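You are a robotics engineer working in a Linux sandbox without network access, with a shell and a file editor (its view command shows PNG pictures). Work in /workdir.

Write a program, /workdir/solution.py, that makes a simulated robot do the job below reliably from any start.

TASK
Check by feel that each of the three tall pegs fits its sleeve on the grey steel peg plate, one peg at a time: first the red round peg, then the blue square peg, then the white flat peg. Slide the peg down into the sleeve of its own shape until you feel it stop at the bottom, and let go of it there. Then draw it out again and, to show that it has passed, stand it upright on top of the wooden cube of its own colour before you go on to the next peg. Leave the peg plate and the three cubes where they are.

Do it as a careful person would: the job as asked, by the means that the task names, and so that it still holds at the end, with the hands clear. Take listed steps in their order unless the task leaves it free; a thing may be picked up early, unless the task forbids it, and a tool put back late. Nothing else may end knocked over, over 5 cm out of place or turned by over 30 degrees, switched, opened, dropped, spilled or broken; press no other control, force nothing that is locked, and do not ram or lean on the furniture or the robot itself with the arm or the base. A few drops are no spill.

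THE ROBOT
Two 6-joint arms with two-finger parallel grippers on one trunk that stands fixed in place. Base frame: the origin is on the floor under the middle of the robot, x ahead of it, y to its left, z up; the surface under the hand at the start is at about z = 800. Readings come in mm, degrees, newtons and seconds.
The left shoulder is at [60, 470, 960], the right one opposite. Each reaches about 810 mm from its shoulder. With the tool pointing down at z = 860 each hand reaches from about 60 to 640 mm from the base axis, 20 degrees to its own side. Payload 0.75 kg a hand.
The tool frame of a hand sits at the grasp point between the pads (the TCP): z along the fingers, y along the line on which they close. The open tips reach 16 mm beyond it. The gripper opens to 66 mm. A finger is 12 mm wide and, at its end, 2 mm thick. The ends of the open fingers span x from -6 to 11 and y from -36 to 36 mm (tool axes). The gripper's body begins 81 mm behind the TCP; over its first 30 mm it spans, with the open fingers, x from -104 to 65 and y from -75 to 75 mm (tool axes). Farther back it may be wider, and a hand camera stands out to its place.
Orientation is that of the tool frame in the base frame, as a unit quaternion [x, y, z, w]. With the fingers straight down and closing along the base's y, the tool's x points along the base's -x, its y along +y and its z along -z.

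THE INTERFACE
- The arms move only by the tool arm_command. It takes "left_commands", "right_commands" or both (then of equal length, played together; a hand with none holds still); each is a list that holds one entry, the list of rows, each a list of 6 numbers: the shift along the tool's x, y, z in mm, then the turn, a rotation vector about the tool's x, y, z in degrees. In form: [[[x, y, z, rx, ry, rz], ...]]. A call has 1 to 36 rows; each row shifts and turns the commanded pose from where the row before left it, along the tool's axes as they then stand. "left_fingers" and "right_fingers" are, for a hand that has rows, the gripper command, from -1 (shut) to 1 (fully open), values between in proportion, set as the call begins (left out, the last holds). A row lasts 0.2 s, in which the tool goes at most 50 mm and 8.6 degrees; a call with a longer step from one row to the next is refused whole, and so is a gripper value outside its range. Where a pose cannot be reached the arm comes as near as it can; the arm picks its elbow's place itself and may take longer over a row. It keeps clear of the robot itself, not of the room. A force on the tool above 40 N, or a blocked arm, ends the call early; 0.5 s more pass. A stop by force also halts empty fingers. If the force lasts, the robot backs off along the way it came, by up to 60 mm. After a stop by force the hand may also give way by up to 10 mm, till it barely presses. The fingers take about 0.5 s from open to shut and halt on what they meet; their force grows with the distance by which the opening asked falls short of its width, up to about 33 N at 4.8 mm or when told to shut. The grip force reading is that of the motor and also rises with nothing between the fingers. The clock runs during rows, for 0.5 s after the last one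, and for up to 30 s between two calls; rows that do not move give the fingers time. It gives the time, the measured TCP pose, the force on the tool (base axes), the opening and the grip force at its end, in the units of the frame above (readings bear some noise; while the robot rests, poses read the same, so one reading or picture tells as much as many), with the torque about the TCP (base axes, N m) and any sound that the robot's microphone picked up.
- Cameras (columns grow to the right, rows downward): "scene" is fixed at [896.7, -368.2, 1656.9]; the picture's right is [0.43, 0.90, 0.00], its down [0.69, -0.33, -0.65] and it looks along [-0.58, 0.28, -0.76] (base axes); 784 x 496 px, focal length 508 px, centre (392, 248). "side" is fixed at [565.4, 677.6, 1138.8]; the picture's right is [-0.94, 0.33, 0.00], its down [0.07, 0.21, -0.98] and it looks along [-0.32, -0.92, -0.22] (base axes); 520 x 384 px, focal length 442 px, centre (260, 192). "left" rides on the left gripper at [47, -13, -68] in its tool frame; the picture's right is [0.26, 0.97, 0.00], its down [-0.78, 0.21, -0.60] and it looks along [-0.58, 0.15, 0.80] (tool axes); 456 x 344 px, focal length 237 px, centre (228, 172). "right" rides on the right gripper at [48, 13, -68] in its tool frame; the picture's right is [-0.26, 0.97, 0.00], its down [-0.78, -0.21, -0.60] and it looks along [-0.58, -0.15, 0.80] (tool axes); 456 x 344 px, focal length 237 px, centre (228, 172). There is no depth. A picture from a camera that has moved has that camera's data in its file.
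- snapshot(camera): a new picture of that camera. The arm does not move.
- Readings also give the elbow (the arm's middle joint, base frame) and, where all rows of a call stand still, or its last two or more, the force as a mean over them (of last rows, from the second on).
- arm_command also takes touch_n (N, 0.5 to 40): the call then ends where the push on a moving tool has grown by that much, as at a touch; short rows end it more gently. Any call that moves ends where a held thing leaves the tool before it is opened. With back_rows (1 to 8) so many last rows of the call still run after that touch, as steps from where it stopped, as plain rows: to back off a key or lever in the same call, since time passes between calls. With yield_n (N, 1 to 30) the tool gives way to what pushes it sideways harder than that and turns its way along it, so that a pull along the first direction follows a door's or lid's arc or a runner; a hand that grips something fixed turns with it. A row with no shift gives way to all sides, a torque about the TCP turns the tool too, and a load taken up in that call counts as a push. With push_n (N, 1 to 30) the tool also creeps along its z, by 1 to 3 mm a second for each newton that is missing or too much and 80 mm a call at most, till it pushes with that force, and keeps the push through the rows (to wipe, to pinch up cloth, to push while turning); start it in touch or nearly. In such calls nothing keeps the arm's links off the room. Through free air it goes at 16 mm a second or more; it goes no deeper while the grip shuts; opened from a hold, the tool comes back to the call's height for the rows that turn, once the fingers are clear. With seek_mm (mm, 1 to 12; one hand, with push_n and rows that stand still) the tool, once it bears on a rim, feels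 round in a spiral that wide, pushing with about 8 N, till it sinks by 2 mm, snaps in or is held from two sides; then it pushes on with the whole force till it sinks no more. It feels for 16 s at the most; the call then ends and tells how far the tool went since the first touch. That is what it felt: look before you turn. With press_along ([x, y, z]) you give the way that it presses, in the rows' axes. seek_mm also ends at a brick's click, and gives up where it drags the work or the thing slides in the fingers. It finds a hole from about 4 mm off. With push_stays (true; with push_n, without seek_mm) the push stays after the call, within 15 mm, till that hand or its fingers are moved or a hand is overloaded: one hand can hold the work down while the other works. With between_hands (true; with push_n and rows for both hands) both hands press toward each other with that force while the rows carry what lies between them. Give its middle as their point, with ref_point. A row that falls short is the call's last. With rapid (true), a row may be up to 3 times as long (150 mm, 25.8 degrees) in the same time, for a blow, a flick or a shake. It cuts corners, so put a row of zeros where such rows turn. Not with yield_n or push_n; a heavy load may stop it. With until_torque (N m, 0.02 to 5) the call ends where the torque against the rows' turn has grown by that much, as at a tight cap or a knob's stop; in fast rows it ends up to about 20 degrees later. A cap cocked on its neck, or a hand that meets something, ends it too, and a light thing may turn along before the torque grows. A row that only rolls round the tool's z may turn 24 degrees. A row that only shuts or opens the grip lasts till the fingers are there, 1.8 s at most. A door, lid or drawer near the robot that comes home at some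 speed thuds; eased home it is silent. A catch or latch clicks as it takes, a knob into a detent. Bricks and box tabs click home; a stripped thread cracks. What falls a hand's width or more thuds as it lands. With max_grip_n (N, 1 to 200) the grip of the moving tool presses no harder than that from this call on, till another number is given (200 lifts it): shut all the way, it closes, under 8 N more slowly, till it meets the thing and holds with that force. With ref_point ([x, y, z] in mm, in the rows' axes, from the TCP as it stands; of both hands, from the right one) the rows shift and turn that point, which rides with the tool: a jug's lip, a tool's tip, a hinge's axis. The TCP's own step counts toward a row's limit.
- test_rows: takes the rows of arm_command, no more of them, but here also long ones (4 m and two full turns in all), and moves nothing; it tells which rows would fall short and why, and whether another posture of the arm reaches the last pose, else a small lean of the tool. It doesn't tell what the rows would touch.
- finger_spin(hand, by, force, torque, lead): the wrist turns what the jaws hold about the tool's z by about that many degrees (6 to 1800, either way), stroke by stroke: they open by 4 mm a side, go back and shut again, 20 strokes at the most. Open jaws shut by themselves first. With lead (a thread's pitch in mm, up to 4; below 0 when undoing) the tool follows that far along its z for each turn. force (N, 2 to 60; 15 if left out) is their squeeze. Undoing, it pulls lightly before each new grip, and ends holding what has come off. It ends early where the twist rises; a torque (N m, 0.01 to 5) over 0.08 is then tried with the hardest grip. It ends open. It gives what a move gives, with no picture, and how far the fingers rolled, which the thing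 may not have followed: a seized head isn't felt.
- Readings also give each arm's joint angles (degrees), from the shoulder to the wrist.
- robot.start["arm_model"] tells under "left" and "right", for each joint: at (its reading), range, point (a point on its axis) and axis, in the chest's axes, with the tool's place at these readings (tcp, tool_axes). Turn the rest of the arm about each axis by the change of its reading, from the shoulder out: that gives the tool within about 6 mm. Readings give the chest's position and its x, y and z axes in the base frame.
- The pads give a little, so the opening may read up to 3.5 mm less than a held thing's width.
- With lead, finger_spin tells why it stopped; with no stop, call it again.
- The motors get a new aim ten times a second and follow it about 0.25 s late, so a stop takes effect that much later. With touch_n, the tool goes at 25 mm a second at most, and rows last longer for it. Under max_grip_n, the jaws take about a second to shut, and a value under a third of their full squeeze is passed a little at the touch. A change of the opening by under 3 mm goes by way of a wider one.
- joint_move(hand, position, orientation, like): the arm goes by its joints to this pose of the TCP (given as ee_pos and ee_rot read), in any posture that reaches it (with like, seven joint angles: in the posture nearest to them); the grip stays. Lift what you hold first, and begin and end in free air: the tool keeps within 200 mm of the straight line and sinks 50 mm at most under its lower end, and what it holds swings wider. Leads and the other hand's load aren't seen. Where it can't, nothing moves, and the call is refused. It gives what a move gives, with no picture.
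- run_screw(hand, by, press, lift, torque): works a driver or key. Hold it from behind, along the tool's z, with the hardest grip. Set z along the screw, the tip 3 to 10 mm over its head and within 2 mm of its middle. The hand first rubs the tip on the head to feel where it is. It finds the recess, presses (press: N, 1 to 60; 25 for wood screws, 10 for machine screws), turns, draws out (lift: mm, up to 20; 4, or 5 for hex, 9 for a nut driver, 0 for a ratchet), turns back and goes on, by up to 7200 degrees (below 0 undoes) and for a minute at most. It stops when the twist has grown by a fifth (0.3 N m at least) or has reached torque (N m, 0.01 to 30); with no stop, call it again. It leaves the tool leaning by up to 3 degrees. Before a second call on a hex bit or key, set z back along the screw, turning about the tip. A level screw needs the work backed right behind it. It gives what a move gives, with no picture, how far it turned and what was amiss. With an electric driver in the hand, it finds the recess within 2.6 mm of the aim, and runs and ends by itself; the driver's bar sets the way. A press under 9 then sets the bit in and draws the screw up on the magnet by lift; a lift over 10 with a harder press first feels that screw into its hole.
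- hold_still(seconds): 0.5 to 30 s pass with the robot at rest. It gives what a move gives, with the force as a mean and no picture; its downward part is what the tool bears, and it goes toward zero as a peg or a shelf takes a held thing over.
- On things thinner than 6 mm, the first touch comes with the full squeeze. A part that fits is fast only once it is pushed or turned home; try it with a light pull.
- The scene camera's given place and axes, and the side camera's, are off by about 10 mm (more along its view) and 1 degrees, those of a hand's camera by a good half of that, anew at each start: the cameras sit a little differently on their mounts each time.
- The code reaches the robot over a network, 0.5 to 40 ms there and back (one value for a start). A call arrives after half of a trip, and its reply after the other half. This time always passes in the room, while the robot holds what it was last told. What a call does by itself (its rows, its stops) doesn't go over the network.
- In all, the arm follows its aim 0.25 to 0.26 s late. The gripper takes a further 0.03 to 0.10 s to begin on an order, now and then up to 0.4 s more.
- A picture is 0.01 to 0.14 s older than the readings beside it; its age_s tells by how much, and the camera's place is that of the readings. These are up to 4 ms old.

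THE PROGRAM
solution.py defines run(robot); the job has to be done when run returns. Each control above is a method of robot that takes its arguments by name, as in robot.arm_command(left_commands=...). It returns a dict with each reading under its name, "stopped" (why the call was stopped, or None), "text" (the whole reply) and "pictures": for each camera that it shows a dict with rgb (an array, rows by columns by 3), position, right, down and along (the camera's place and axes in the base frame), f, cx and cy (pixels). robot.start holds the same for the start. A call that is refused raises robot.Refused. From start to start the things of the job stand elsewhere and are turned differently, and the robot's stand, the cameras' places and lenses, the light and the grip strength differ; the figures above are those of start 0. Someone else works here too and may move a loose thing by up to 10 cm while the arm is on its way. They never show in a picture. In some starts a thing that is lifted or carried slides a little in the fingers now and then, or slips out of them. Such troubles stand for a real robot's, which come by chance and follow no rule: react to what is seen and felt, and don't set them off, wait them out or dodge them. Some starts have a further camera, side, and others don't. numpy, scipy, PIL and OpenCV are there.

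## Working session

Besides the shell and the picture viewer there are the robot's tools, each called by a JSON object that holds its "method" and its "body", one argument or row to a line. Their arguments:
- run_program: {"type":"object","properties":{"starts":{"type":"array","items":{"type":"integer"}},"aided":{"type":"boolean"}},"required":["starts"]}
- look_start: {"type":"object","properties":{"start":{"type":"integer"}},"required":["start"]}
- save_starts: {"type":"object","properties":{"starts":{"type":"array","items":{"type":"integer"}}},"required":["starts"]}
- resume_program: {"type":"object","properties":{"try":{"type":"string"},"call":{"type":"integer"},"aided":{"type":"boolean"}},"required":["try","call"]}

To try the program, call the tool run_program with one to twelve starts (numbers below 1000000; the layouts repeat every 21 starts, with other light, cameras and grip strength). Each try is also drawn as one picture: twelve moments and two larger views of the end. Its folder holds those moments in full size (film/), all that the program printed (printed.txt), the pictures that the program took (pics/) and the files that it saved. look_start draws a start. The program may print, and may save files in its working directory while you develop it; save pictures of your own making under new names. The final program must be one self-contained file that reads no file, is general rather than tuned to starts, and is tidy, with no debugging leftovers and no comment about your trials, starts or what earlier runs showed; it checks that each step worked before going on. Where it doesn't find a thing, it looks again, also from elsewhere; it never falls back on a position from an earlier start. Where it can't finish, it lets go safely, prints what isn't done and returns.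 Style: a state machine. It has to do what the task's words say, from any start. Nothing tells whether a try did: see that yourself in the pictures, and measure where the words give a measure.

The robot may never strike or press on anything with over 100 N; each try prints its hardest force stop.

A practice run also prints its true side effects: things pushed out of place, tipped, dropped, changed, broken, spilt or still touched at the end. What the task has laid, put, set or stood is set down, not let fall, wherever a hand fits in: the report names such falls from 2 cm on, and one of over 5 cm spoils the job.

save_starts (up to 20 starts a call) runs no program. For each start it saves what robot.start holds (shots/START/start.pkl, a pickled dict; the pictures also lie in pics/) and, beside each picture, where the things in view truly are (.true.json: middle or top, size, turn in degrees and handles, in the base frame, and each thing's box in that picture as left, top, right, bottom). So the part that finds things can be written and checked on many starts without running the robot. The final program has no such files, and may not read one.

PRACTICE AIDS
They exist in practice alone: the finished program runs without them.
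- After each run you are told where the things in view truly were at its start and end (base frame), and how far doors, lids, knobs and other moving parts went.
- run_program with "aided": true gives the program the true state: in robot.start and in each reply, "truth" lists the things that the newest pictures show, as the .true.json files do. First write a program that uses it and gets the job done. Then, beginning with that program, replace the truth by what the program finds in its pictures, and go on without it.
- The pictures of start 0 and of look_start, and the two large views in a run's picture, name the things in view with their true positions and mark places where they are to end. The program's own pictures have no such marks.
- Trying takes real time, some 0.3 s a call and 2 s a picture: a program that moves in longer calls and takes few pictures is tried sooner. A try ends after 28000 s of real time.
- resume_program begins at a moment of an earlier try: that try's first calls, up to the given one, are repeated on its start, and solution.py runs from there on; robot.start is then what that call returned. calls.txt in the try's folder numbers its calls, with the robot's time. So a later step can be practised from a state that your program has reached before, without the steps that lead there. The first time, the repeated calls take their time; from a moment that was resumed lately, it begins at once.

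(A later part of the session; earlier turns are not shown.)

```bash
cd /workdir && ls && wc -l src/*.py && cat src/a_head.py src/b_shapes.py src/c_vision.py
```

```text
build.sh
dev
pics
reach.py
runs
shots
solution.py
src
start0
tab.py
   77 src/a_head.py
  132 src/b_shapes.py
  311 src/c_vision.py
   48 src/d_kin.py
  332 src/e_world.py
   97 src/f_arm.py
  214 src/g_plan.py
  286 src/h_job.py
 1497 total
"""Try three pegs in their sleeves by feel and stand each on the cube of its colour.

Units are mm, degrees, newtons and seconds. A pose is a 4 x 4 matrix; a twist is a shift
followed by a rotation vector.
"""
import collections
import copy
import enum
import functools
import itertools
from dataclasses import dataclass

import cv2
import numpy as np
from scipy.spatial.transform import Rotation

# ---------------------------------------------------------------------------- geometry

inv = np.linalg.inv
norm = np.linalg.norm


def turn(x=0.0, y=0.0, z=0.0):
    return cv2.Rodrigues(np.radians([x, y, z]))[0]


def pose(place=(0, 0, 0), axes=None):
    matrix = np.eye(4)
    matrix[:3, 3] = place
    if axes is not None:
        matrix[:3, :3] = axes
    return matrix


def from_twist(twist):
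    return pose(twist[:3], turn(*twist[3:]))


def to_twist(matrix):
    return np.r_[matrix[:3, 3], np.degrees(Rotation.from_matrix(matrix[:3, :3]).as_rotvec())]


def carry(matrix, points):
    return np.asarray(points) @ matrix[:3, :3].T + matrix[:3, 3]


def raised(matrix, height):
    return pose((0, 0, height)) @ matrix


def backed(tool, distance):
    return tool @ pose((0, 0, -distance))


def gap(one, other, mm_per_degree=1.0):
    """How far two poses lie apart: the shift or the weighted turn, whichever is more."""
    angle = np.degrees(np.arccos(np.clip(((one[:3, :3] * other[:3, :3]).sum() - 1) / 2, -1, 1)))
    return max(norm(one[:3, 3] - other[:3, 3]), mm_per_degree * angle)


def line(start, end, count=8):
    twist = to_twist(inv(start) @ end)
    return [start @ from_twist(share * twist) for share in np.linspace(0, 1, count + 1)[1:]]


def yaw_of(matrix):
    return np.degrees(np.arctan2(matrix[1, 0], matrix[0, 0]))


def lean_of(matrix):
    return np.degrees(np.arccos(np.clip(matrix[2, 2], -1, 1)))


def unit(vectors):
    return vectors / np.maximum(norm(vectors, axis=-1, keepdims=True), 1e-9)


# ---------------------------------------------------------------------------- shapes

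def rectangle(length, width, z, x=0.0, y=0.0):
    signs = np.array([[1, -1, 0], [1, 1, 0], [-1, 1, 0], [-1, -1, 0]])
    return signs * [length / 2, width / 2, 0] + [x, y, z]


def circle(radius, z, x=0.0, corners=24):
    angle = np.arange(corners) * 2 * np.pi / corners
    return np.c_[x + radius * np.cos(angle), radius * np.sin(angle), np.full(corners, z)]


def rounded(length, width, radius, z):
    arcs = np.roll(circle(radius, 0, corners=12), 3, axis=0)
    centres = rectangle(length - 2 * radius, width - 2 * radius, z)
    return np.vstack([centre + arcs[np.arange(3 * k, 3 * k + 4) % 12]
                      for k, centre in enumerate(centres)])


class Solid:
    """A convex core between two rings of corners, padded all round so that its edges are rounded."""

    def __init__(self, low, high, padding=0.0):
        self.padding = padding
        count = len(low)
        index = np.arange(count)
        next_low, next_high = np.roll(low, -1, axis=0), np.roll(high, -1, axis=0)
        sides = unit(np.cross(next_low - low, high - low))
        self.corners = np.vstack([low, high])
        self.normals = np.vstack([sides, [0, 0, -1], [0, 0, 1]])
        self.levels = np.r_[(sides * low).sum(1), -low[0, 2], high[0, 2]]
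        self.starts = np.vstack([low, high, low])
        self.ends = np.vstack([next_low, next_high, high])
        self.faces = np.c_[np.tile(index, 3),
                           np.r_[index * 0 + count, index * 0 + count + 1, (index - 1) % count]]
        self.sharp = np.r_[np.ones(2 * count, bool), np.full(count, count == 4)]

    def edges(self, eye):
        """Masks of the edges on the silhouette and of the creases inside it."""
        one, other = (self.normals @ eye > self.levels)[self.faces].T
        return one ^ other, one & other & self.sharp

    def hides(self, eye, points, margin):
        room = self.levels + self.padding + margin - self.normals @ eye
        rate = (points - eye) @ self.normals.T
        share = room / np.where(abs(rate) < 1e-9, 1e-9, rate)
        enter = np.where(rate <= -1e-9, share, 0).max(1, initial=0)
        leave = np.where(rate > -1e-9, share, 1).min(1, initial=1)
        return enter < leave

    def distance(self, points):
        return (points @ self.normals.T - self.levels).max(-1) - self.padding

    def skin(self):
        """Points all over the surface, 13 mm apart at most."""
        def between(one, other):
            return np.linspace(one, other, int(norm(other - one, axis=-1).max() / 13) + 2)
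        low, high = np.split(self.corners, 2)
        rings = [*between(low * 0 + low.mean(0), low), *between(low, high), *between(high, high * 0 + high.mean(0))]
        return np.unique(np.vstack([np.vstack(between(ring, np.roll(ring, 1, axis=0))) for ring in rings]), axis=0)

    def filling(self):
        """Points all through the inside."""
        points = np.random.default_rng(0).uniform(self.corners.min(0), self.corners.max(0), (1200, 3))
        return points[self.distance(points) < -3]


@dataclass(eq=False)
class Shape:
    look: str               # how its silhouette shows: red, blue, dark or any
    solids: list
    period: float = 360.0   # the turn about z that maps it onto itself; 0 if round
    rings: tuple = ()       # further lines: (corners, look, fewest and most px per mm)
    screens: tuple = ()     # solids that hide what lies behind them but are not matched


def box(length, width, low, high, x=0.0, y=0.0):
    return Solid(rectangle(length, width, low, x, y), rectangle(length, width, high, x, y))


def block(length, width, height, radius):
    return Solid(*(rectangle(length - 2 * radius, width - 2 * radius, side * (height / 2 - radius))
                   for side in (-1, 1)), radius)


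@functools.cache
def jaws(opening):
    """The two fingers in the tool frame."""
    wedges, roots = [], []
    for side in (-1, 1):
        tip, waist, knuckle, bulge, root = (
            rectangle(length, thickness, z, x, side * (opening / 2 + recess + thickness / 2))
            for z, x, length, recess, thickness in FINGER_SECTIONS)
        wedges.append(Solid(waist, tip))
        roots += [Solid(bulge, knuckle), Solid(root, bulge)]
    return Shape("dark", wedges, screens=tuple(roots))


# z, middle and length along x, distance from the gripping plane, thickness
FINGER_SECTIONS = ((15.6, 4.9, 9.9, 0.05, 1.7), (-36.5, 0.8, 39.2, 5.2, 19.5),
                   (-34, 0.9, 41, 3.8, 21.5), (-48, 4, 56, 5, 38), (-66, 3, 58, 6, 38))
TABLE_Z = 800.0
PEG_LENGTH = 75.0
CUBE_SIDE = 45.0
SLEEVE_FLOOR = 13.0
SLEEVE_TOP = 38.0
CLEARANCE = 1.4   # between a peg and its sleeve, on each side
HALF = PEG_LENGTH / 2
SLEEVES = {"red peg": -70.0, "blue peg": 0.0, "white peg": 70.0}   # each peg's place along the plate
SECTIONS = {"red peg": (21, 21), "blue peg": (25, 25), "white peg": (41, 15)}

SHAPES = {
    "plate": Shape(
        "dark", [Solid(rounded(219.7, 79.7, 7.2, 0), rounded(219.7, 79.7, 7.2, 8.7))],
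        rings=((rectangle(33, 33, 36.5), "ridge", 0, 99),
               (rectangle(49, 23, 36.5, 70), "ridge", 0, 99),
               (circle(14.6, 36.5, -70), "ridge", 0, 0.9),
               (circle(12.1, 37.3, -70), "any", 0.9, 99),
               (circle(17.1, 37.3, -70), "any", 0.9, 99)),
        screens=(Solid(circle(17, 9, -70), circle(17, 36.5, -70)),
                 box(38, 38, 9, 36.5), box(54, 28, 9, 36.5, 70))),
    "red cube": Shape("red", [block(*3 * [CUBE_SIDE], 1.8)], 90),
    "blue cube": Shape("blue", [block(*3 * [CUBE_SIDE], 1.8)], 90),
    "red peg": Shape("red", [Solid(circle(8.3, -35.3), circle(8.3, 35.3), 2.2)], 0),
    "blue peg": Shape("blue", [block(*SECTIONS["blue peg"], PEG_LENGTH, 1.4)], 90),
    "white cube": Shape("any", [block(*3 * [CUBE_SIDE], 1.8)], 90),
    "white peg": Shape("any", [block(*SECTIONS["white peg"], PEG_LENGTH, 1.2)], 180),
}


# ---------------------------------------------------------------------------- pictures

LOOKS = ("any", "dark", "red", "blue", "ridge")
DIRECTIONS = 12


@functools.cache
def line_filter(direction, ridge):
    """A filter for a step or a bright line across the direction, and its peak footprint."""
    angle = np.pi * direction / DIRECTIONS
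    y, x = np.mgrid[-6:7, -6:7]
    across = x * np.cos(angle) + y * np.sin(angle)
    along = y * np.cos(angle) - x * np.sin(angle)
    width = 1.3 if ridge else 0.9
    bell = np.exp(-0.5 * (across / width) ** 2 - 0.5 * (along / 2.5) ** 2)
    kernel = bell * (1 - (across / width) ** 2 if ridge else across)
    kernel -= bell * kernel.sum() / bell.sum()
    footprint = (abs(along) < 0.6) & (abs(across) < 1.6)
    return np.float32(2 * kernel / abs(kernel).sum()), np.uint8(footprint)


class View:
    """One picture, prepared for matching the edges of shapes."""

    def __init__(self, picture):
        self.rgb = np.float32(picture["rgb"])
        self.height, self.width = self.rgb.shape[:2]
        self.focal = picture["f"]
        self.centre = np.array([picture["cx"], picture["cy"]]) - 0.5
        self.grey = self.rgb.mean(2)
        soft = cv2.GaussianBlur(self.rgb, (0, 0), 0.8)
        logs = np.log(soft + 8)
        tint = logs[..., ::2] - logs[..., 1:2]
        plain = (self.grey >= np.median(self.grey)) & (abs(tint).max(2) < 0.3)
        if plain.any():
            tint = tint - np.median(tint[plain], axis=0)
        self.masks = {"red": (tint[..., 0] > 0.36) & (tint[..., 1] > -0.6 * tint[..., 0]),
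                      "blue": (tint[..., 1] - tint[..., 0] > 0.42) & (tint[..., 1] > 0.2)}
        coloured = self.masks["red"] | self.masks["blue"]
        pale = soft.mean(2) > 0.45 * np.percentile(self.grey, 80)
        wires = self.grey < 0.78 * cv2.morphologyEx(self.grey, cv2.MORPH_CLOSE, np.ones((3, 3)))
        smooth = cv2.dilate(np.uint8(wires), np.ones((9, 9))) == 0
        self.masks.update(any=(pale & (abs(tint).max(2) < 0.22)) * np.where(smooth, 1, 0.55), dark=~coloured)
        self.grain = max(0.35, 1.48 * np.median(abs(
            cv2.filter2D(self.grey, -1, line_filter(0, False)[0])[(self.grey > 40) & (self.grey < 245)])))
        self.gaps = {}

    def pixels(self, points):
        return points[..., :2] / np.maximum(points[..., 2:], 1.0) * self.focal + self.centre

    def inside(self, pixels, border=3):
        return ((pixels >= border) & (pixels < [self.width - 1 - border, self.height - 1 - border])).all(-1)

    def flat_index(self, pixels):
        whole = np.rint(pixels).astype(np.int32)
        return whole[..., 1].clip(0, self.height - 1) * self.width + whole[..., 0].clip(0, self.width - 1)

    def gap_maps(self, look):
        """For each outward direction, the distance from every pixel to the next such edge."""
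        if look not in self.gaps:
            coloured = look in ("red", "blue")
            if coloured:
                source, least = np.float32(self.masks[look]), 0.4
            else:
                level = cv2.blur(self.grey, (5, 5))
                source = self.grey
                least = 3.5 * self.grain + level * {"any": 0.004, "dark": 0.15, "ridge": 0.08}[look]
            filters = [line_filter(k, look == "ridge") for k in range(DIRECTIONS)]
            answers = np.array([cv2.filter2D(source, -1, kernel) for kernel, _ in filters])
            least = np.maximum(least, 0.8 * abs(answers).max(0))
            signed = look not in ("any", "ridge")
            maps = []
            for sign in (1, -1)[:1 + signed]:
                for answer, (_, footprint) in zip(answers, filters):
                    answer = abs(answer) if look == "any" else answer * (-sign if coloured else sign)
                    edge = (answer > least) & (answer >= cv2.dilate(answer, footprint))
                    gap = cv2.distanceTransform(np.uint8(~edge), cv2.DIST_L2, 3)
                    gap[[0, -1]] = gap[:, [0, -1]] = 60
                    maps.append(np.uint8(4 * np.minimum(gap, 60)))
            self.gaps[look] = np.array(maps * (2 - signed)).reshape(2 * DIRECTIONS, -1)
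        return self.gaps[look]

    def match(self, outline, pixels, blur, stride=1):
        """How well each of many placings of the outline's points lies on edges, from 0 to 1."""
        normals, looks = outline.normals[::stride], outline.looks[::stride]
        angle = np.arctan2(normals[:, 1], normals[:, 0])
        direction = np.rint(angle * DIRECTIONS / np.pi).astype(int) % (2 * DIRECTIONS)
        index = self.flat_index(pixels)
        worth = np.float32(1 / (1 + (np.arange(256) / 4 / blur) ** 2))
        total = np.zeros(len(pixels))
        for look in set(looks):
            chosen = looks == look
            total += worth[self.gap_maps(LOOKS[look])[direction[chosen], index[:, chosen]]].sum(1)
        return total / len(angle)

    def edge_offsets(self, outline, reach):
        """Across each outline point: the way to the picture's edge, and how clear that edge is."""
        steps = np.arange(-reach - 3, reach + 3.1, 0.5)
        tangents = outline.normals[:, ::-1] * [1, -1]
        line = outline.pixels[:, None] + steps[:, None] * outline.normals[:, None]
        profile = np.mean([cv2.remap(self.rgb, np.float32(line + side * tangents[:, None]), None,
                                     cv2.INTER_LINEAR, borderMode=cv2.BORDER_REPLICATE)
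                           for side in (-1, 0, 1)], axis=0)
        near = norm(outline.pixels[:, None] - outline.pixels, axis=2) < 5
        near = near & (outline.edges[:, None] == outline.edges)
        profile = np.float32(np.tensordot(near / near.sum(1, keepdims=True), profile, 1))
        slope = np.gradient(cv2.GaussianBlur(profile, (7, 1), 1.2), axis=1) * 5
        strength = np.sqrt((slope ** 2).mean(2))
        looks = np.array(LOOKS)[outline.looks]
        strength[looks == "dark"] *= np.where(slope[looks == "dark"].sum(2) > 0, 1, 0.3)
        for colour, axis in (("red", [-1, 1, 0]), ("blue", [1, 0, -1])):
            fading = np.gradient(cv2.GaussianBlur(np.log(profile + 8), (9, 1), 2), axis=1) @ axis
            strength[looks == colour] *= np.where(fading[looks == colour] > 0.02, 1, 0.1)
        grey = profile.mean(2)
        ridge = 3 * (cv2.GaussianBlur(grey, (11, 1), 2.0) - cv2.GaussianBlur(grey, (21, 1), 4.0))
        strength[looks == "ridge"] = ridge[looks == "ridge"].clip(0)

        before, middle, after = strength[:, :-2], strength[:, 1:-1], strength[:, 2:]
        steps = steps[1:-1]
        peaks = (middle >= before) & (middle > after) & (abs(steps) <= reach)
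        best = np.argmax(peaks * middle * np.exp(-(steps / reach) ** 2 * 1.5), axis=1)
        before, middle, after, found = (a[np.arange(len(best)), best] for a in (before, middle, after, peaks))
        offset = steps[best] + (0.25 * (after - before) / np.maximum(2 * middle - before - after, 1e-6)).clip(-0.3, 0.3)
        return offset, found * middle ** 4 / (middle ** 4 + (4 * self.grain + 1) ** 4)


class Outline:
    """Points on the edges of a shape that a camera sees; `place` is the shape's pose in the camera's frame."""

    def __init__(self, view, shape, place, others=(), spacing=3.0):
        eye = inv(place)[:3, 3]
        scale = view.focal / max(place[2, 3], 30)
        parts = []
        for solid in shape.solids:
            silhouette, creases = solid.edges(eye)
            parts.append((solid.starts[silhouette], solid.ends[silhouette], shape.look))
            if shape.look != "dark" and solid.padding * scale < 3:
                bulge = solid.padding * unit(solid.normals[solid.faces[creases]].sum(1))
                parts.append((solid.starts[creases] + bulge, solid.ends[creases] + bulge, "any"))
        parts += [(ring, np.roll(ring, -1, axis=0), look)
                  for ring, look, low, high in shape.rings if low <= scale < high]
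        starts, ends = (np.vstack([part[k] for part in parts]) for k in (0, 1))
        counts = [len(part[0]) for part in parts]
        looks = np.repeat([LOOKS.index(part[2]) for part in parts], counts)
        middles = np.repeat([(part[0] + part[1]).sum(0) / max(2 * len(part[0]), 1) for part in parts], counts, axis=0)

        first, last = carry(place, starts), carry(place, ends)
        run = view.pixels(last) - view.pixels(first)
        length = norm(run, axis=1).clip(0, 900) * (np.minimum(first[:, 2], last[:, 2]) > 5)
        ticks = np.arange(spacing / 2, length.sum(), spacing)
        edges = np.searchsorted(np.cumsum(length), ticks).clip(0, len(length) - 1)
        share = 1 - (np.cumsum(length)[edges] - ticks) / length[edges]
        share = share * first[edges, 2] / (share * first[edges, 2] + (1 - share) * last[edges, 2])
        local = starts[edges] + share[:, None] * (ends - starts)[edges]
        points = carry(place, local)

        normals = unit(run[edges, ::-1] * [1, -1])
        inward = view.pixels(0.99 * points + 0.01 * carry(place, middles[edges])) - view.pixels(points)
        normals *= np.where((normals * inward).sum(1) > 0, -1, 1)[:, None]
        outward = unit(np.c_[normals * points[:, 2:], -(normals * points[:, :2]).sum(1)])
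        points += outward * shape.solids[0].padding * (edges < counts[0])[:, None]
        looks = looks[edges]

        shown = view.inside(view.pixels(points))
        for solid in shape.screens:
            shown &= ~solid.hides(eye, local, -0.4)
        for other, other_place in others:
            back = inv(other_place)
            for solid in (*other.solids, *other.screens):
                shown &= ~solid.hides(back[:3, 3], carry(back, points), 0.8)
                if other.look == shape.look != "dark":
                    looks[solid.hides(back[:3, 3], carry(back, 9 * points), 0.8)] = LOOKS.index("any")
        self.shown = shown.mean() if len(shown) else 0.0
        self.local, self.points, self.normals = local[shown], points[shown], normals[shown]
        self.edges, self.looks = edges[shown], looks[shown]
        self.pixels = view.pixels(self.points)
        self.axes, self.focal = place[:3, :3], view.focal

    def __len__(self):
        return len(self.edges)

    def motion(self):
        """How each point's pixel moves with a twist of the shape: points x 2 x 6."""
        spins = np.radians(np.cross(np.eye(3), self.local[:, None]))
        moves = np.concatenate([np.broadcast_to(np.eye(3), spins.shape), spins], axis=1) @ self.axes.T
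        depth = self.points[:, None, 2:]
        flow = (moves[..., :2] - moves[..., 2:] * self.points[:, None, :2] / depth) * self.focal / depth
        return flow.transpose(0, 2, 1)


@dataclass
class Sighting:
    place: np.ndarray        # the fitted pose in the camera's frame
    information: np.ndarray  # what the edges tell about a twist from there
    pull: np.ndarray         # information times the twist that the edges ask for
    support: float           # the share of the shown outline that lies on edges
    surprise: float          # distance from the expected pose, in standard deviations


def rough_fit(view, shape, place, spread, others):
    """The twist that lays the outline on edges, by a narrowing random search within `spread`."""
    random = np.random.default_rng(0)
    prior = inv(spread)
    twist = np.zeros(6)
    for stage in range(2):
        outline = Outline(view, shape, place @ from_twist(twist), others, 5.0)
        if len(outline) < 6:
            break
        motion = np.float32(outline.motion())
        effect = np.einsum("nai,naj->ij", motion, motion) / len(outline)
        scatter = np.sqrt(np.trace(effect @ spread))
        if scatter < 1.0:
            break
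        blur = max(2.0, scatter / 3) if stage == 0 else 2.0
        crowd, jitter = twist[None], 2.5 * spread if stage == 0 else inv(prior + effect / 9)
        while blur > 0.9:
            noise = random.standard_normal((900, 6)) @ np.linalg.cholesky(jitter).T
            crowd = np.vstack([crowd, crowd[random.integers(len(crowd), size=900)] + noise])
            pixels = outline.pixels + np.tensordot(np.float32(crowd - twist), motion, (1, 2))
            score = view.match(outline, pixels, blur) - 0.003 * ((crowd @ prior) * crowd).sum(1)
            crowd = crowd[np.argsort(-score)[:30]]
            jitter = inv(2 * prior + effect / (0.6 * blur) ** 2)
            blur *= 0.75
        twist = crowd[0]
    return twist


def fit(view, shape, place, spread, others=()):
    """Fit a shape that is expected at `place` with the covariance `spread`; None if too little shows."""
    spread = spread + 1e-4 * np.eye(6)
    prior = inv(spread)
    twist = rough_fit(view, shape, place, spread, others)
    for reach in (4, 3, 2.5, 2, 2):
        fitted = place @ from_twist(twist)
        outline = Outline(view, shape, fitted, others)
        if len(outline) < 10:
            return None
        offset, clarity = view.edge_offsets(outline, reach)
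        rows = np.einsum("na,nai->ni", outline.normals, outline.motion())
        variance = 0.3 ** 2 + (0.15 * view.focal / outline.points[:, 2]) ** 2
        variance *= 2 + np.bincount(outline.edges)[outline.edges] / 5
        step = np.zeros(6)
        for _ in range(4):
            miss = offset - rows @ step
            weight = clarity / variance / (1 + (miss / (0.4 * reach)) ** 2) ** 2
            information, pull = rows.T @ (rows * weight[:, None]), rows.T @ (weight * offset)
            step = np.linalg.solve(information + prior, pull - prior @ twist)
        twist = to_twist(from_twist(twist) @ from_twist(step))
    hits = clarity / (1 + (miss / np.maximum(1.0, 0.5 * view.focal / outline.points[:, 2])) ** 4)
    faint = (outline.looks == LOOKS.index("any")) & (shape.look != "any")
    support = np.average(hits, weights=np.where(faint, 0.3 + 0.7 * hits, 1))
    return Sighting(fitted, information, pull, support, np.sqrt(twist @ prior @ twist))


def cover(view, shape, place):
    """The pixels that a shape covers."""
    mask = np.zeros((view.height, view.width), np.uint8)
    for solid in (*shape.solids, *shape.screens):
        corners = carry(place, solid.corners)
        if corners[:, 2].max() > 5:
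            cv2.fillConvexPoly(mask, cv2.convexHull(np.int32(view.pixels(corners).clip(-3e4, 3e4).round())), 1)
    return mask > 0


def colour_share(view, shape, place, others):
    """The share of what shows of a shape that has its colour."""
    points = carry(place, shape.solids[0].filling)
    points = points[view.inside(view.pixels(points))]
    for other, other_place in others:
        back = inv(other_place)
        for solid in (*other.solids, *other.screens):
            points = points[~solid.hides(back[:3, 3], carry(back, points), 1.5)]
    return view.masks[shape.look].ravel()[view.flat_index(view.pixels(points))].sum() / (len(points) + 1)


def candidates(view, camera, shape, rests, area, free, count=4):
    """The poses that match best among the rests, shifted all over the area (x and y limits)."""
    back = inv(camera)
    allowed = (cv2.blur(np.float32(view.masks[shape.look]), (5, 5)) > 0.45).ravel()
    known = np.float32(~free).ravel()
    step = 6.0 if shape.rings else 3.0
    tile = np.mgrid[:30, :30, :1].reshape(3, -1).T * step
    found = []
    for x, y in itertools.product(*(np.arange(low, high, 30 * step) for low, high in area)):
        for height, group in itertools.groupby(rests, lambda rest: rest[2, 3]):
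            centres = carry(back, tile + (x, y, height))
            pixels = view.pixels(centres)
            spots = (tile + (x, y, 0))[view.inside(pixels) & allowed[view.flat_index(pixels)] & (centres[:, 2] > 40)]
            for rest in group if len(spots) else ():
                place = back @ pose(spots.mean(0)) @ rest
                scale = view.focal / place[2, 3]
                outline = Outline(view, shape, place, spacing=max(3.0, 6 * scale))
                if len(outline) < 12:
                    continue
                shifts = spots - spots.mean(0)
                for stride in (len(outline) // 12 | 1, 1):
                    moves = np.float32(shifts @ back[:3, :3].T)
                    pixels = view.pixels(np.float32(outline.points[::stride]) + moves[:, None])
                    score = view.match(outline, pixels, max(1.5, 0.7 * step * scale), stride)
                    score -= 0.3 * known[view.flat_index(pixels)].mean(1) ** 2
                    shifts = shifts[np.argsort(-score)[:40]]
                found.append((score.max() * outline.shown ** 0.5, pose(spots.mean(0) + shifts[0]) @ rest))
    best = []
    for _, place in sorted(found, key=lambda item: -item[0]):
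        if sum(norm(place[:3, 3] - other[:3, 3]) < 20 for other in best) < 2:
            best.append(place)
        if len(best) == count:
            break
    return best
```

```bash
cd /workdir && cat src/d_kin.py src/e_world.py
```

```text
# ---------------------------------------------------------------------------- kinematics

SIDES = {"left": 1, "right": -1}
SHOULDERS = {hand: np.array([60.0, 470.0 * side, 960.0]) for hand, side in SIDES.items()}
ELBOW_OFFSET, UPPER_ARM, FOREARM, HAND_LENGTH = 59.55, 300.0, 300.0, 199.7
POINTING_DOWN = np.diag([-1.0, 1.0, -1.0])

LINKS = tuple(Shape("dark", [], screens=screens) for screens in (
    (box(90, 90, -130, 340, 10),),
    (box(80, 80, -90, 330),),
    (box(169, 150, -140, -81, -19.5), box(80, 80, -230, -140), box(50, 120, -81, 10))))


def link_poses(hand, joints):
    """Poses of the upper arm, the forearm and the tool."""
    upper = pose(SHOULDERS[hand], turn(z=joints[0]) @ turn(y=joints[1]))
    fore = upper @ pose((ELBOW_OFFSET, 0, UPPER_ARM), turn(y=joints[2]))
    wrist = fore @ pose((0, 0, FOREARM), turn(z=joints[3]) @ turn(y=joints[4]))
    return upper, fore, wrist @ pose((0, 0, HAND_LENGTH), turn(z=joints[5]))


def tool_pose(hand, joints):
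    return link_poses(hand, joints)[2]


def wrist_of(hand, tool):
    return tool[:3, 3] - HAND_LENGTH * tool[:3, 2] - SHOULDERS[hand]


def joints_for(hand, tool):
    """Joint angles with the elbow up; a pose out of reach gives the stretched arm."""
    wrist = wrist_of(hand, tool)
    upper, crank = np.hypot(ELBOW_OFFSET, UPPER_ARM), np.arctan2(ELBOW_OFFSET, UPPER_ARM)
    span = min(norm(wrist), upper + FOREARM - 2)
    bend = np.arccos((span ** 2 - upper ** 2 - FOREARM ** 2) / (2 * upper * FOREARM))
    rise = np.arccos((span ** 2 + upper ** 2 - FOREARM ** 2) / (2 * upper * span))
    waist, shoulder, elbow = np.degrees([
        np.arctan2(wrist[1], wrist[0]), np.arctan2(norm(wrist[:2]), wrist[2]) - rise - crank, bend + crank])
    rest = (turn(z=waist) @ turn(y=shoulder + elbow)).T @ tool[:3, :3]
    return np.array([waist, shoulder, elbow, *np.degrees([
        np.arctan2(rest[1, 2], rest[0, 2]), np.arccos(min(rest[2, 2], 1)), np.arctan2(rest[2, 1], -rest[2, 0])])])


def hand_axes(heading, tilt):
    """Fingers down, then tilted toward the heading; they close across it."""
    return turn(z=heading) @ turn(y=-tilt) @ POINTING_DOWN


# ---------------------------------------------------------------------------- what is believed

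WORK_DEPTH, WORK_WIDTH = (170, 800), 1080
STRAY = 135   # how far from its last place a thing is first looked for
PLAY = np.array([0.7, 0.7, 0.7, 0.25, 0.25, 0.25])
ARM_ERRORS = {"mount": (3.5, 3.5, 8, 0.5, 0.5, 0.5), "joints": (1.1, 0.5, 0.6, 3, 1.4, 2.4),
              "base": (3, 3, 2.5), "tool": (1.3, 1, 1.3, 0.2, 0.2, 0.2), "play": PLAY}


def cube_of(peg):
    return peg.replace("peg", "cube")


def seats(peg, base, sweep=360):
    """The poses in which a peg stands in its sleeve or on its cube, in the frame of that base."""
    if base == "plate":
        place, step = (SLEEVES[peg], 0, SLEEVE_FLOOR + HALF), SHAPES[peg].period or 15
    else:
        place, step = (0, 0, CUBE_SIDE / 2 + HALF), 15
    return [pose(place, turn(z=yaw)) for yaw in np.arange(0, sweep, step)]


def looseness(place, shift):
    """Standard deviations for a resting thing that may be off by so many mm along the table."""
    up = abs(place[2, :3]) > 0.7
    wobble = min(shift, 4) * (0.05 if lean_of(place) < 10 else 1)   # a fallen peg may lie on an edge
    return np.r_[np.where(up, wobble, shift), np.where(up, min(2 * shift, 20), wobble)]


def upright_rests(name):
    height = TABLE_Z + {"plate": 0, "cube": CUBE_SIDE / 2, "peg": HALF}[name.split()[-1]]
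    step = 5 if name == "plate" else 15
    return [pose((0, 0, height), turn(z=yaw)) for yaw in np.arange(0, SHAPES[name].period or 1, step)]


def lying_rests(name):
    size = np.ptp(SHAPES[name].solids[0].corners, axis=0)
    sides = {round(size[0]): 0, round(size[1]): 90}
    return [pose((0, 0, TABLE_Z + height / 2), turn(z=yaw) @ turn(y=90) @ turn(z=roll))
            for height, roll in sides.items() for yaw in range(0, 180, 10)]


class World:
    """A Kalman filter over the errors of the cameras and arms and the poses of the things."""

    def __init__(self, start):
        deviations = {"scene": (8, 8, 18, 1, 1, 1), "table": (4,)}
        deviations.update({(hand, part): value for hand in SIDES for part, value in ARM_ERRORS.items()})
        deviations.update({name: np.ones(6) for name in SHAPES})
        ends = np.cumsum([len(value) for value in deviations.values()])
        self.slots = {key: np.arange(end - len(value), end) for (key, value), end in zip(deviations.items(), ends)}
        self.state = np.zeros(ends[-1])
        self.spread = np.diag(np.concatenate(list(deviations.values())) ** 2.0)
        self.anchors = {}   # name: pose on which its state builds
        self.holders = {}   # name: hand that holds it
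        self.missing = set()   # things that pictures ought to have shown where they are believed to be
        self.letdowns = []     # (name, point) where a thing turned out not to be
        self.joints = {hand: joints_for(hand, read_tool(start, hand)) for hand in SIDES}
        self.openings = {hand: start[f"{hand}_width"] for hand in SIDES}
        self.mounts = {hand: inv(read_tool(start, hand)) @ read_camera(start["pictures"][hand]) for hand in SIDES}
        self.mounts["scene"] = read_camera(start["pictures"]["scene"])

    def part(self, key):
        return self.state[self.slots[key]]

    def base_error(self, hand):
        return pose(self.part((hand, "base")) + (0, 0, *self.part("table")))

    def tool_error(self, hand):
        return from_twist(self.part((hand, "tool")) + self.part((hand, "play")))

    def tool(self, hand, readings=None):
        """Where the tool truly is, now or at other joint readings."""
        joints = (self.joints[hand] if readings is None else readings) + self.part((hand, "joints"))
        return self.base_error(hand) @ tool_pose(hand, joints) @ self.tool_error(hand)

    def readings_for(self, hand, tool):
        """What the joints read when the tool truly is at this pose."""
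        nominal = inv(self.base_error(hand)) @ tool @ inv(self.tool_error(hand))
        return joints_for(hand, nominal) - self.part((hand, "joints"))

    def camera(self, camera):
        if camera == "scene":
            return self.mounts[camera] @ from_twist(self.part(camera))
        return self.tool(camera) @ self.mounts[camera] @ from_twist(self.part((camera, "mount")))

    def place(self, name):
        """The pose of a thing, or of a hand's fingers."""
        if name in SIDES:
            return self.tool(name)
        own = self.anchors[name] @ from_twist(self.part(name))
        return self.tool(self.holders[name]) @ own if name in self.holders else own

    def shape(self, name):
        return jaws(round(self.openings[name], 1)) if name in SIDES else SHAPES[name]

    def put(self, name, place, observer, doubt):
        """Start afresh with a thing that rests at this place as judged from a camera or another thing."""
        self.holders.pop(name, None)
        self.anchors[name] = place
        self.fade(name, 0.0, looseness(place, 60))
        seen, _ = self.seen_from(observer, name)
        ray = unit(inv(seen)[:3, 3])
        error = np.diag(np.repeat([doubt, 2 * doubt], 3) ** 2.0)
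        error[:3, :3] += np.outer(ray, ray) * (5 * doubt) ** 2
        self.update(observer, name, seen, inv(error), np.zeros(6))

    def attach(self, peg, hand):
        """The fingers have shut on a peg, which centres it between them and squares it up."""
        place = inv(self.tool(hand)) @ self.place(peg)
        if not SHAPES[peg].period:
            place = place @ pose(axes=turn(z=-np.degrees(np.arctan2(place[1, 0], place[1, 1]))))
        across = place[:3, np.argmax(abs(place[1, :3]))]
        squaring = Rotation.align_vectors([[0, np.sign(across[1]), 0]], [across])[0].as_matrix()
        self.holders[peg] = hand
        self.anchors[peg] = pose(place[:3, 3] * (1, 0, 1), squaring @ place[:3, :3])
        self.fade(peg, 0.0, self.slack(peg, 1.0) + 0.3)

    def detach(self, peg, height):
        """The fingers have opened, and the peg stands on its foot with its middle at this height."""
        place = self.place(peg)
        foot = carry(place, (0, 0, -HALF))
        self.put(peg, pose((*foot[:2], height), turn(z=yaw_of(place))), self.holders[peg], 1.2)
        self.loosen(peg, (0, 0, 0.5, 0.5, 0.5, 0))

    def forget(self, name):
        if name in self.anchors:
            self.letdowns.append((name, self.place(name)[:3, 3]))
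        self.anchors.pop(name, None)
        self.holders.pop(name, None)

    def fade(self, key, kept, deviations):
        slot = self.slots[key]
        self.state[slot] *= kept
        self.spread[slot] *= kept
        self.spread[:, slot] *= kept
        self.spread[slot, slot] += (1 - kept ** 2) * np.square(deviations)

    def loosen(self, key, deviations):
        self.spread[self.slots[key], self.slots[key]] += np.square(deviations)

    def take_readings(self, reply):
        for hand in SIDES:
            joints = joints_for(hand, read_tool(reply, hand))
            self.fade((hand, "play"), 0.97 * np.exp(-norm(joints - self.joints[hand]) / 25), PLAY)
            self.joints[hand] = joints
            self.openings[hand] = reply[f"{hand}_width"]

    def seen_from(self, observer, name):
        """A thing's pose in the frame of a camera or another thing, and how its twist depends on the state."""
        frame = self.place if observer in SHAPES else self.camera
        keys = ["scene", "table", *({observer, name} & set(SHAPES))]
        keys += [(hand, part) for hand in {observer, self.holders.get(name)} & set(SIDES) for part in ARM_ERRORS]
        place = inv(frame(observer)) @ self.place(name)
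        slopes = np.zeros((6, len(self.state)))
        for index in np.concatenate([self.slots[key] for key in keys]):
            self.state[index] += 0.01
            slopes[:, index] = to_twist(inv(frame(observer) @ place) @ self.place(name)) / 0.01
            self.state[index] -= 0.01
        return place, slopes

    def update(self, observer, name, measured, information, pull):
        """Take in that a thing lies near the measured pose in the observer's frame."""
        before = self.state.copy()
        for _ in range(2):
            place, slopes = self.seen_from(observer, name)
            gain = self.spread @ slopes.T @ inv(np.eye(6) + information @ slopes @ self.spread @ slopes.T)
            miss = to_twist(inv(place) @ measured) + slopes @ (self.state - before)
            self.state = before + gain @ (pull + information @ miss)
        self.spread -= gain @ information @ slopes @ self.spread
        self.spread = (self.spread + self.spread.T) / 2

    def in_the_way(self, camera, name):
        """All other shapes that a camera may see, with their poses in its frame."""
        shapes = [(self.shape(other), self.place(other))
                  for other in (*self.anchors, *SIDES) if other != name]
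        for hand in set(SIDES) - {camera}:
            shapes += zip(LINKS, link_poses(hand, self.joints[hand]))
        back = inv(self.camera(camera))
        return [(shape, back @ place) for shape, place in shapes]

    def sight(self, view, camera, name):
        """Fit a thing near where it is believed to be; None unless it is clearly there."""
        place, slopes = self.seen_from(camera, name)
        shape, others = self.shape(name), self.in_the_way(camera, name)
        sighting = fit(view, shape, place, slopes @ self.spread @ slopes.T + model_error(view, shape, place), others)
        if sighting is None or sighting.surprise > 5.5:
            return None
        if sighting.support < (0.45 if shape.look == "any" else 0.55):
            return None
        if name in SHAPES and colour_share(view, shape, sighting.place, others) < 0.6:
            return None
        return sighting

    def learn(self, view, camera, name, sighting):
        """Update the state with a sighting. The fixed camera counts less, as it repeats its errors."""
        error = model_error(view, self.shape(name), sighting.place) * (9 if camera == "scene" else 1)
        damping = inv(np.eye(6) + sighting.information @ error)
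        self.update(camera, name, sighting.place, damping @ sighting.information, damping @ sighting.pull)

    def worth(self, view, camera, name):
        """How much a picture can tell about a thing: more the larger and the more of it shows."""
        place = inv(self.camera(camera)) @ self.place(name)
        outline = Outline(view, self.shape(name), place, self.in_the_way(camera, name))
        scale = view.focal / norm(place[:3, 3])
        return outline.shown * np.sqrt(min(scale, 2.0)) if len(outline) > 12 + 3 * scale and scale > 0.3 else 0.0

    def worth_from(self, view, hand, tool, name):
        """What a hand's picture would tell about a thing if the tool were at this pose."""
        trial = copy.copy(self)
        trial.joints = {**self.joints, hand: self.readings_for(hand, tool)}
        return trial.worth(view, hand, name)

    def weigh(self, views, name):
        """Learn from pictures of a thing. Returns the evidence that it is there, and the most there could be."""
        worths = {camera: self.worth(view, camera, name) for camera, view in views.items()}
        evidence = 0.0
        for camera in sorted(filter(worths.get, worths), key=worths.get, reverse=True):
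            sighting = self.sight(views[camera], camera, name)
            if sighting:
                self.learn(views[camera], camera, name, sighting)
            evidence += worths[camera] * (sighting.support - 0.45 if sighting else -0.2)
        return evidence, 0.55 * sum(worths.values())

    def doubting(self, name, shift):
        """A copy of the belief in which a thing may have moved by so many mm."""
        trial = copy.deepcopy(self)
        trial.loosen(name, self.slack(name, shift) if name in self.holders else looseness(self.place(name), shift))
        return trial

    def supposing(self, name, place, observer, doubt):
        """A copy of the belief in which a thing rests at another place."""
        trial = copy.deepcopy(self)
        trial.put(name, place, observer, doubt)
        return trial

    def guesses(self, views, name, search):
        """Groups of beliefs about where a thing may have got to, the likeliest first."""
        if name in self.anchors:
            yield [self.doubting(name, shift) for shift in (3, 9)]
        if name in self.holders or not search:
            return
        if name in self.anchors:
            area = [(middle - STRAY, middle + STRAY) for middle in self.place(name)[:2, 3]]
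        else:
            middle = self.place("plate")[1, 3] if "plate" in self.anchors else 0.0
            area = (WORK_DEPTH, (middle - WORK_WIDTH / 2, middle + WORK_WIDTH / 2))
        frees = {camera: ~np.any([cover(view, *other) for other in self.in_the_way(camera, name)], axis=0)
                 for camera, view in views.items()}

        def on_table(rests):
            return [self.supposing(name, place, camera, 4) for camera, view in views.items()
                    for place in candidates(view, self.camera(camera), SHAPES[name], rests, area, frees[camera])]

        bases = [base for base in ("plate", cube_of(name)) if name in SLEEVES and base in self.anchors]
        yield on_table(upright_rests(name)) + [
            self.supposing(name, self.place(base) @ seat, base, 1.5 if base == "plate" else 5)
            for base in bases for seat in seats(name, base, SHAPES[name].period or 1)[::2]]
        if name in SLEEVES:
            yield on_table(lying_rests(name))

    def review(self, views, name):
        """Bring the belief about a thing in line with the pictures. Tells whether they show it."""
        best, best_evidence, enough = None, 0.15, np.inf
        if name in self.anchors:
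            trial = self.doubting(name, 0.6 if name in self.holders else 0.2)
            evidence, most = trial.weigh(views, name)
            if evidence > 0:
                best, best_evidence, enough = trial, evidence + 0.15 * most, 0.75 * most
            elif most < 0.15:
                return False
        for group in self.guesses(views, name, search=best is None) if best_evidence < enough else ():
            for trial in group:
                evidence, most = trial.weigh(views, name)
                evidence *= 0.6 ** sum(name == other and norm(trial.place(name)[:3, 3] - point) < 20
                                       for other, point in self.letdowns)
                if evidence > best_evidence and not trial.overlaps(name):
                    best, best_evidence, enough = trial, evidence, max(0.6 * most, 0.2)
            if best_evidence >= enough:
                break
        if best:
            vars(self).update(vars(best))
        self.missing = self.missing - {name} if best else self.missing | {name}
        return best is not None

    def slack(self, peg, shift):
        """Deviations of a held peg, which can slide along the pads and swing between them."""
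        across = abs(self.anchors[peg][1, :3]) > 0.7
        return np.r_[np.where(across, 0.2, shift), np.where(across, 1.5 * shift, 0.3)]

    def stands_on(self, peg, base):
        if not {peg, base} <= set(self.anchors):
            return False
        place = inv(self.place(base) @ seats(peg, base)[0]) @ self.place(peg)
        return norm(place[:2, 3]) < (5 if base == "plate" else 15) and abs(place[2, 3]) < 5 and lean_of(place) < 8

    def room(self, points, ignored=()):
        """The least distance from these points to the things that stand about."""
        least = np.inf
        for name in set(self.anchors) - set(self.holders) - set(ignored):
            local = carry(inv(self.place(name)), points)
            local = local[norm(local, axis=1) < (170 if name == "plate" else 90)]
            for solid in (*SHAPES[name].solids, *SHAPES[name].screens):
                least = min(least, solid.distance(local).min(initial=np.inf))
        return least

    def overlaps(self, name):
        sleeved = ["plate", *(peg for peg in SLEEVES if self.stands_on(peg, "plate"))]
        points = carry(self.place(name), SHAPES[name].solids[0].filling)
        return name not in self.holders and self.room(points, sleeved if name in sleeved else [name]) < -3


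def model_error(view, shape, place):
    """The covariance of the twist that blur and rounded edges may add to a sighting."""
    size = np.median(np.ptp(np.vstack([solid.corners for solid in shape.solids]), axis=0))
    distance = norm(place[:3, 3])
    blur = np.hypot(0.15, 0.25 * distance / view.focal)
    ray = place[:3, :3].T @ place[:3, 3] * blur / size
    error = np.diag(np.repeat([blur, np.degrees(blur / max(size, 50)) / 1.5], 3) ** 2)
    error[:3, :3] += np.outer(ray, ray)
    return error


def read_tool(reply, hand):
    return pose(reply[f"{hand}_ee_pos"], Rotation.from_quat(reply[f"{hand}_ee_rot"]).as_matrix())


def read_camera(picture):
    axes = np.c_[picture["right"], picture["down"], picture["along"]]
    return pose(picture["position"], Rotation.from_matrix(axes).as_matrix())
```

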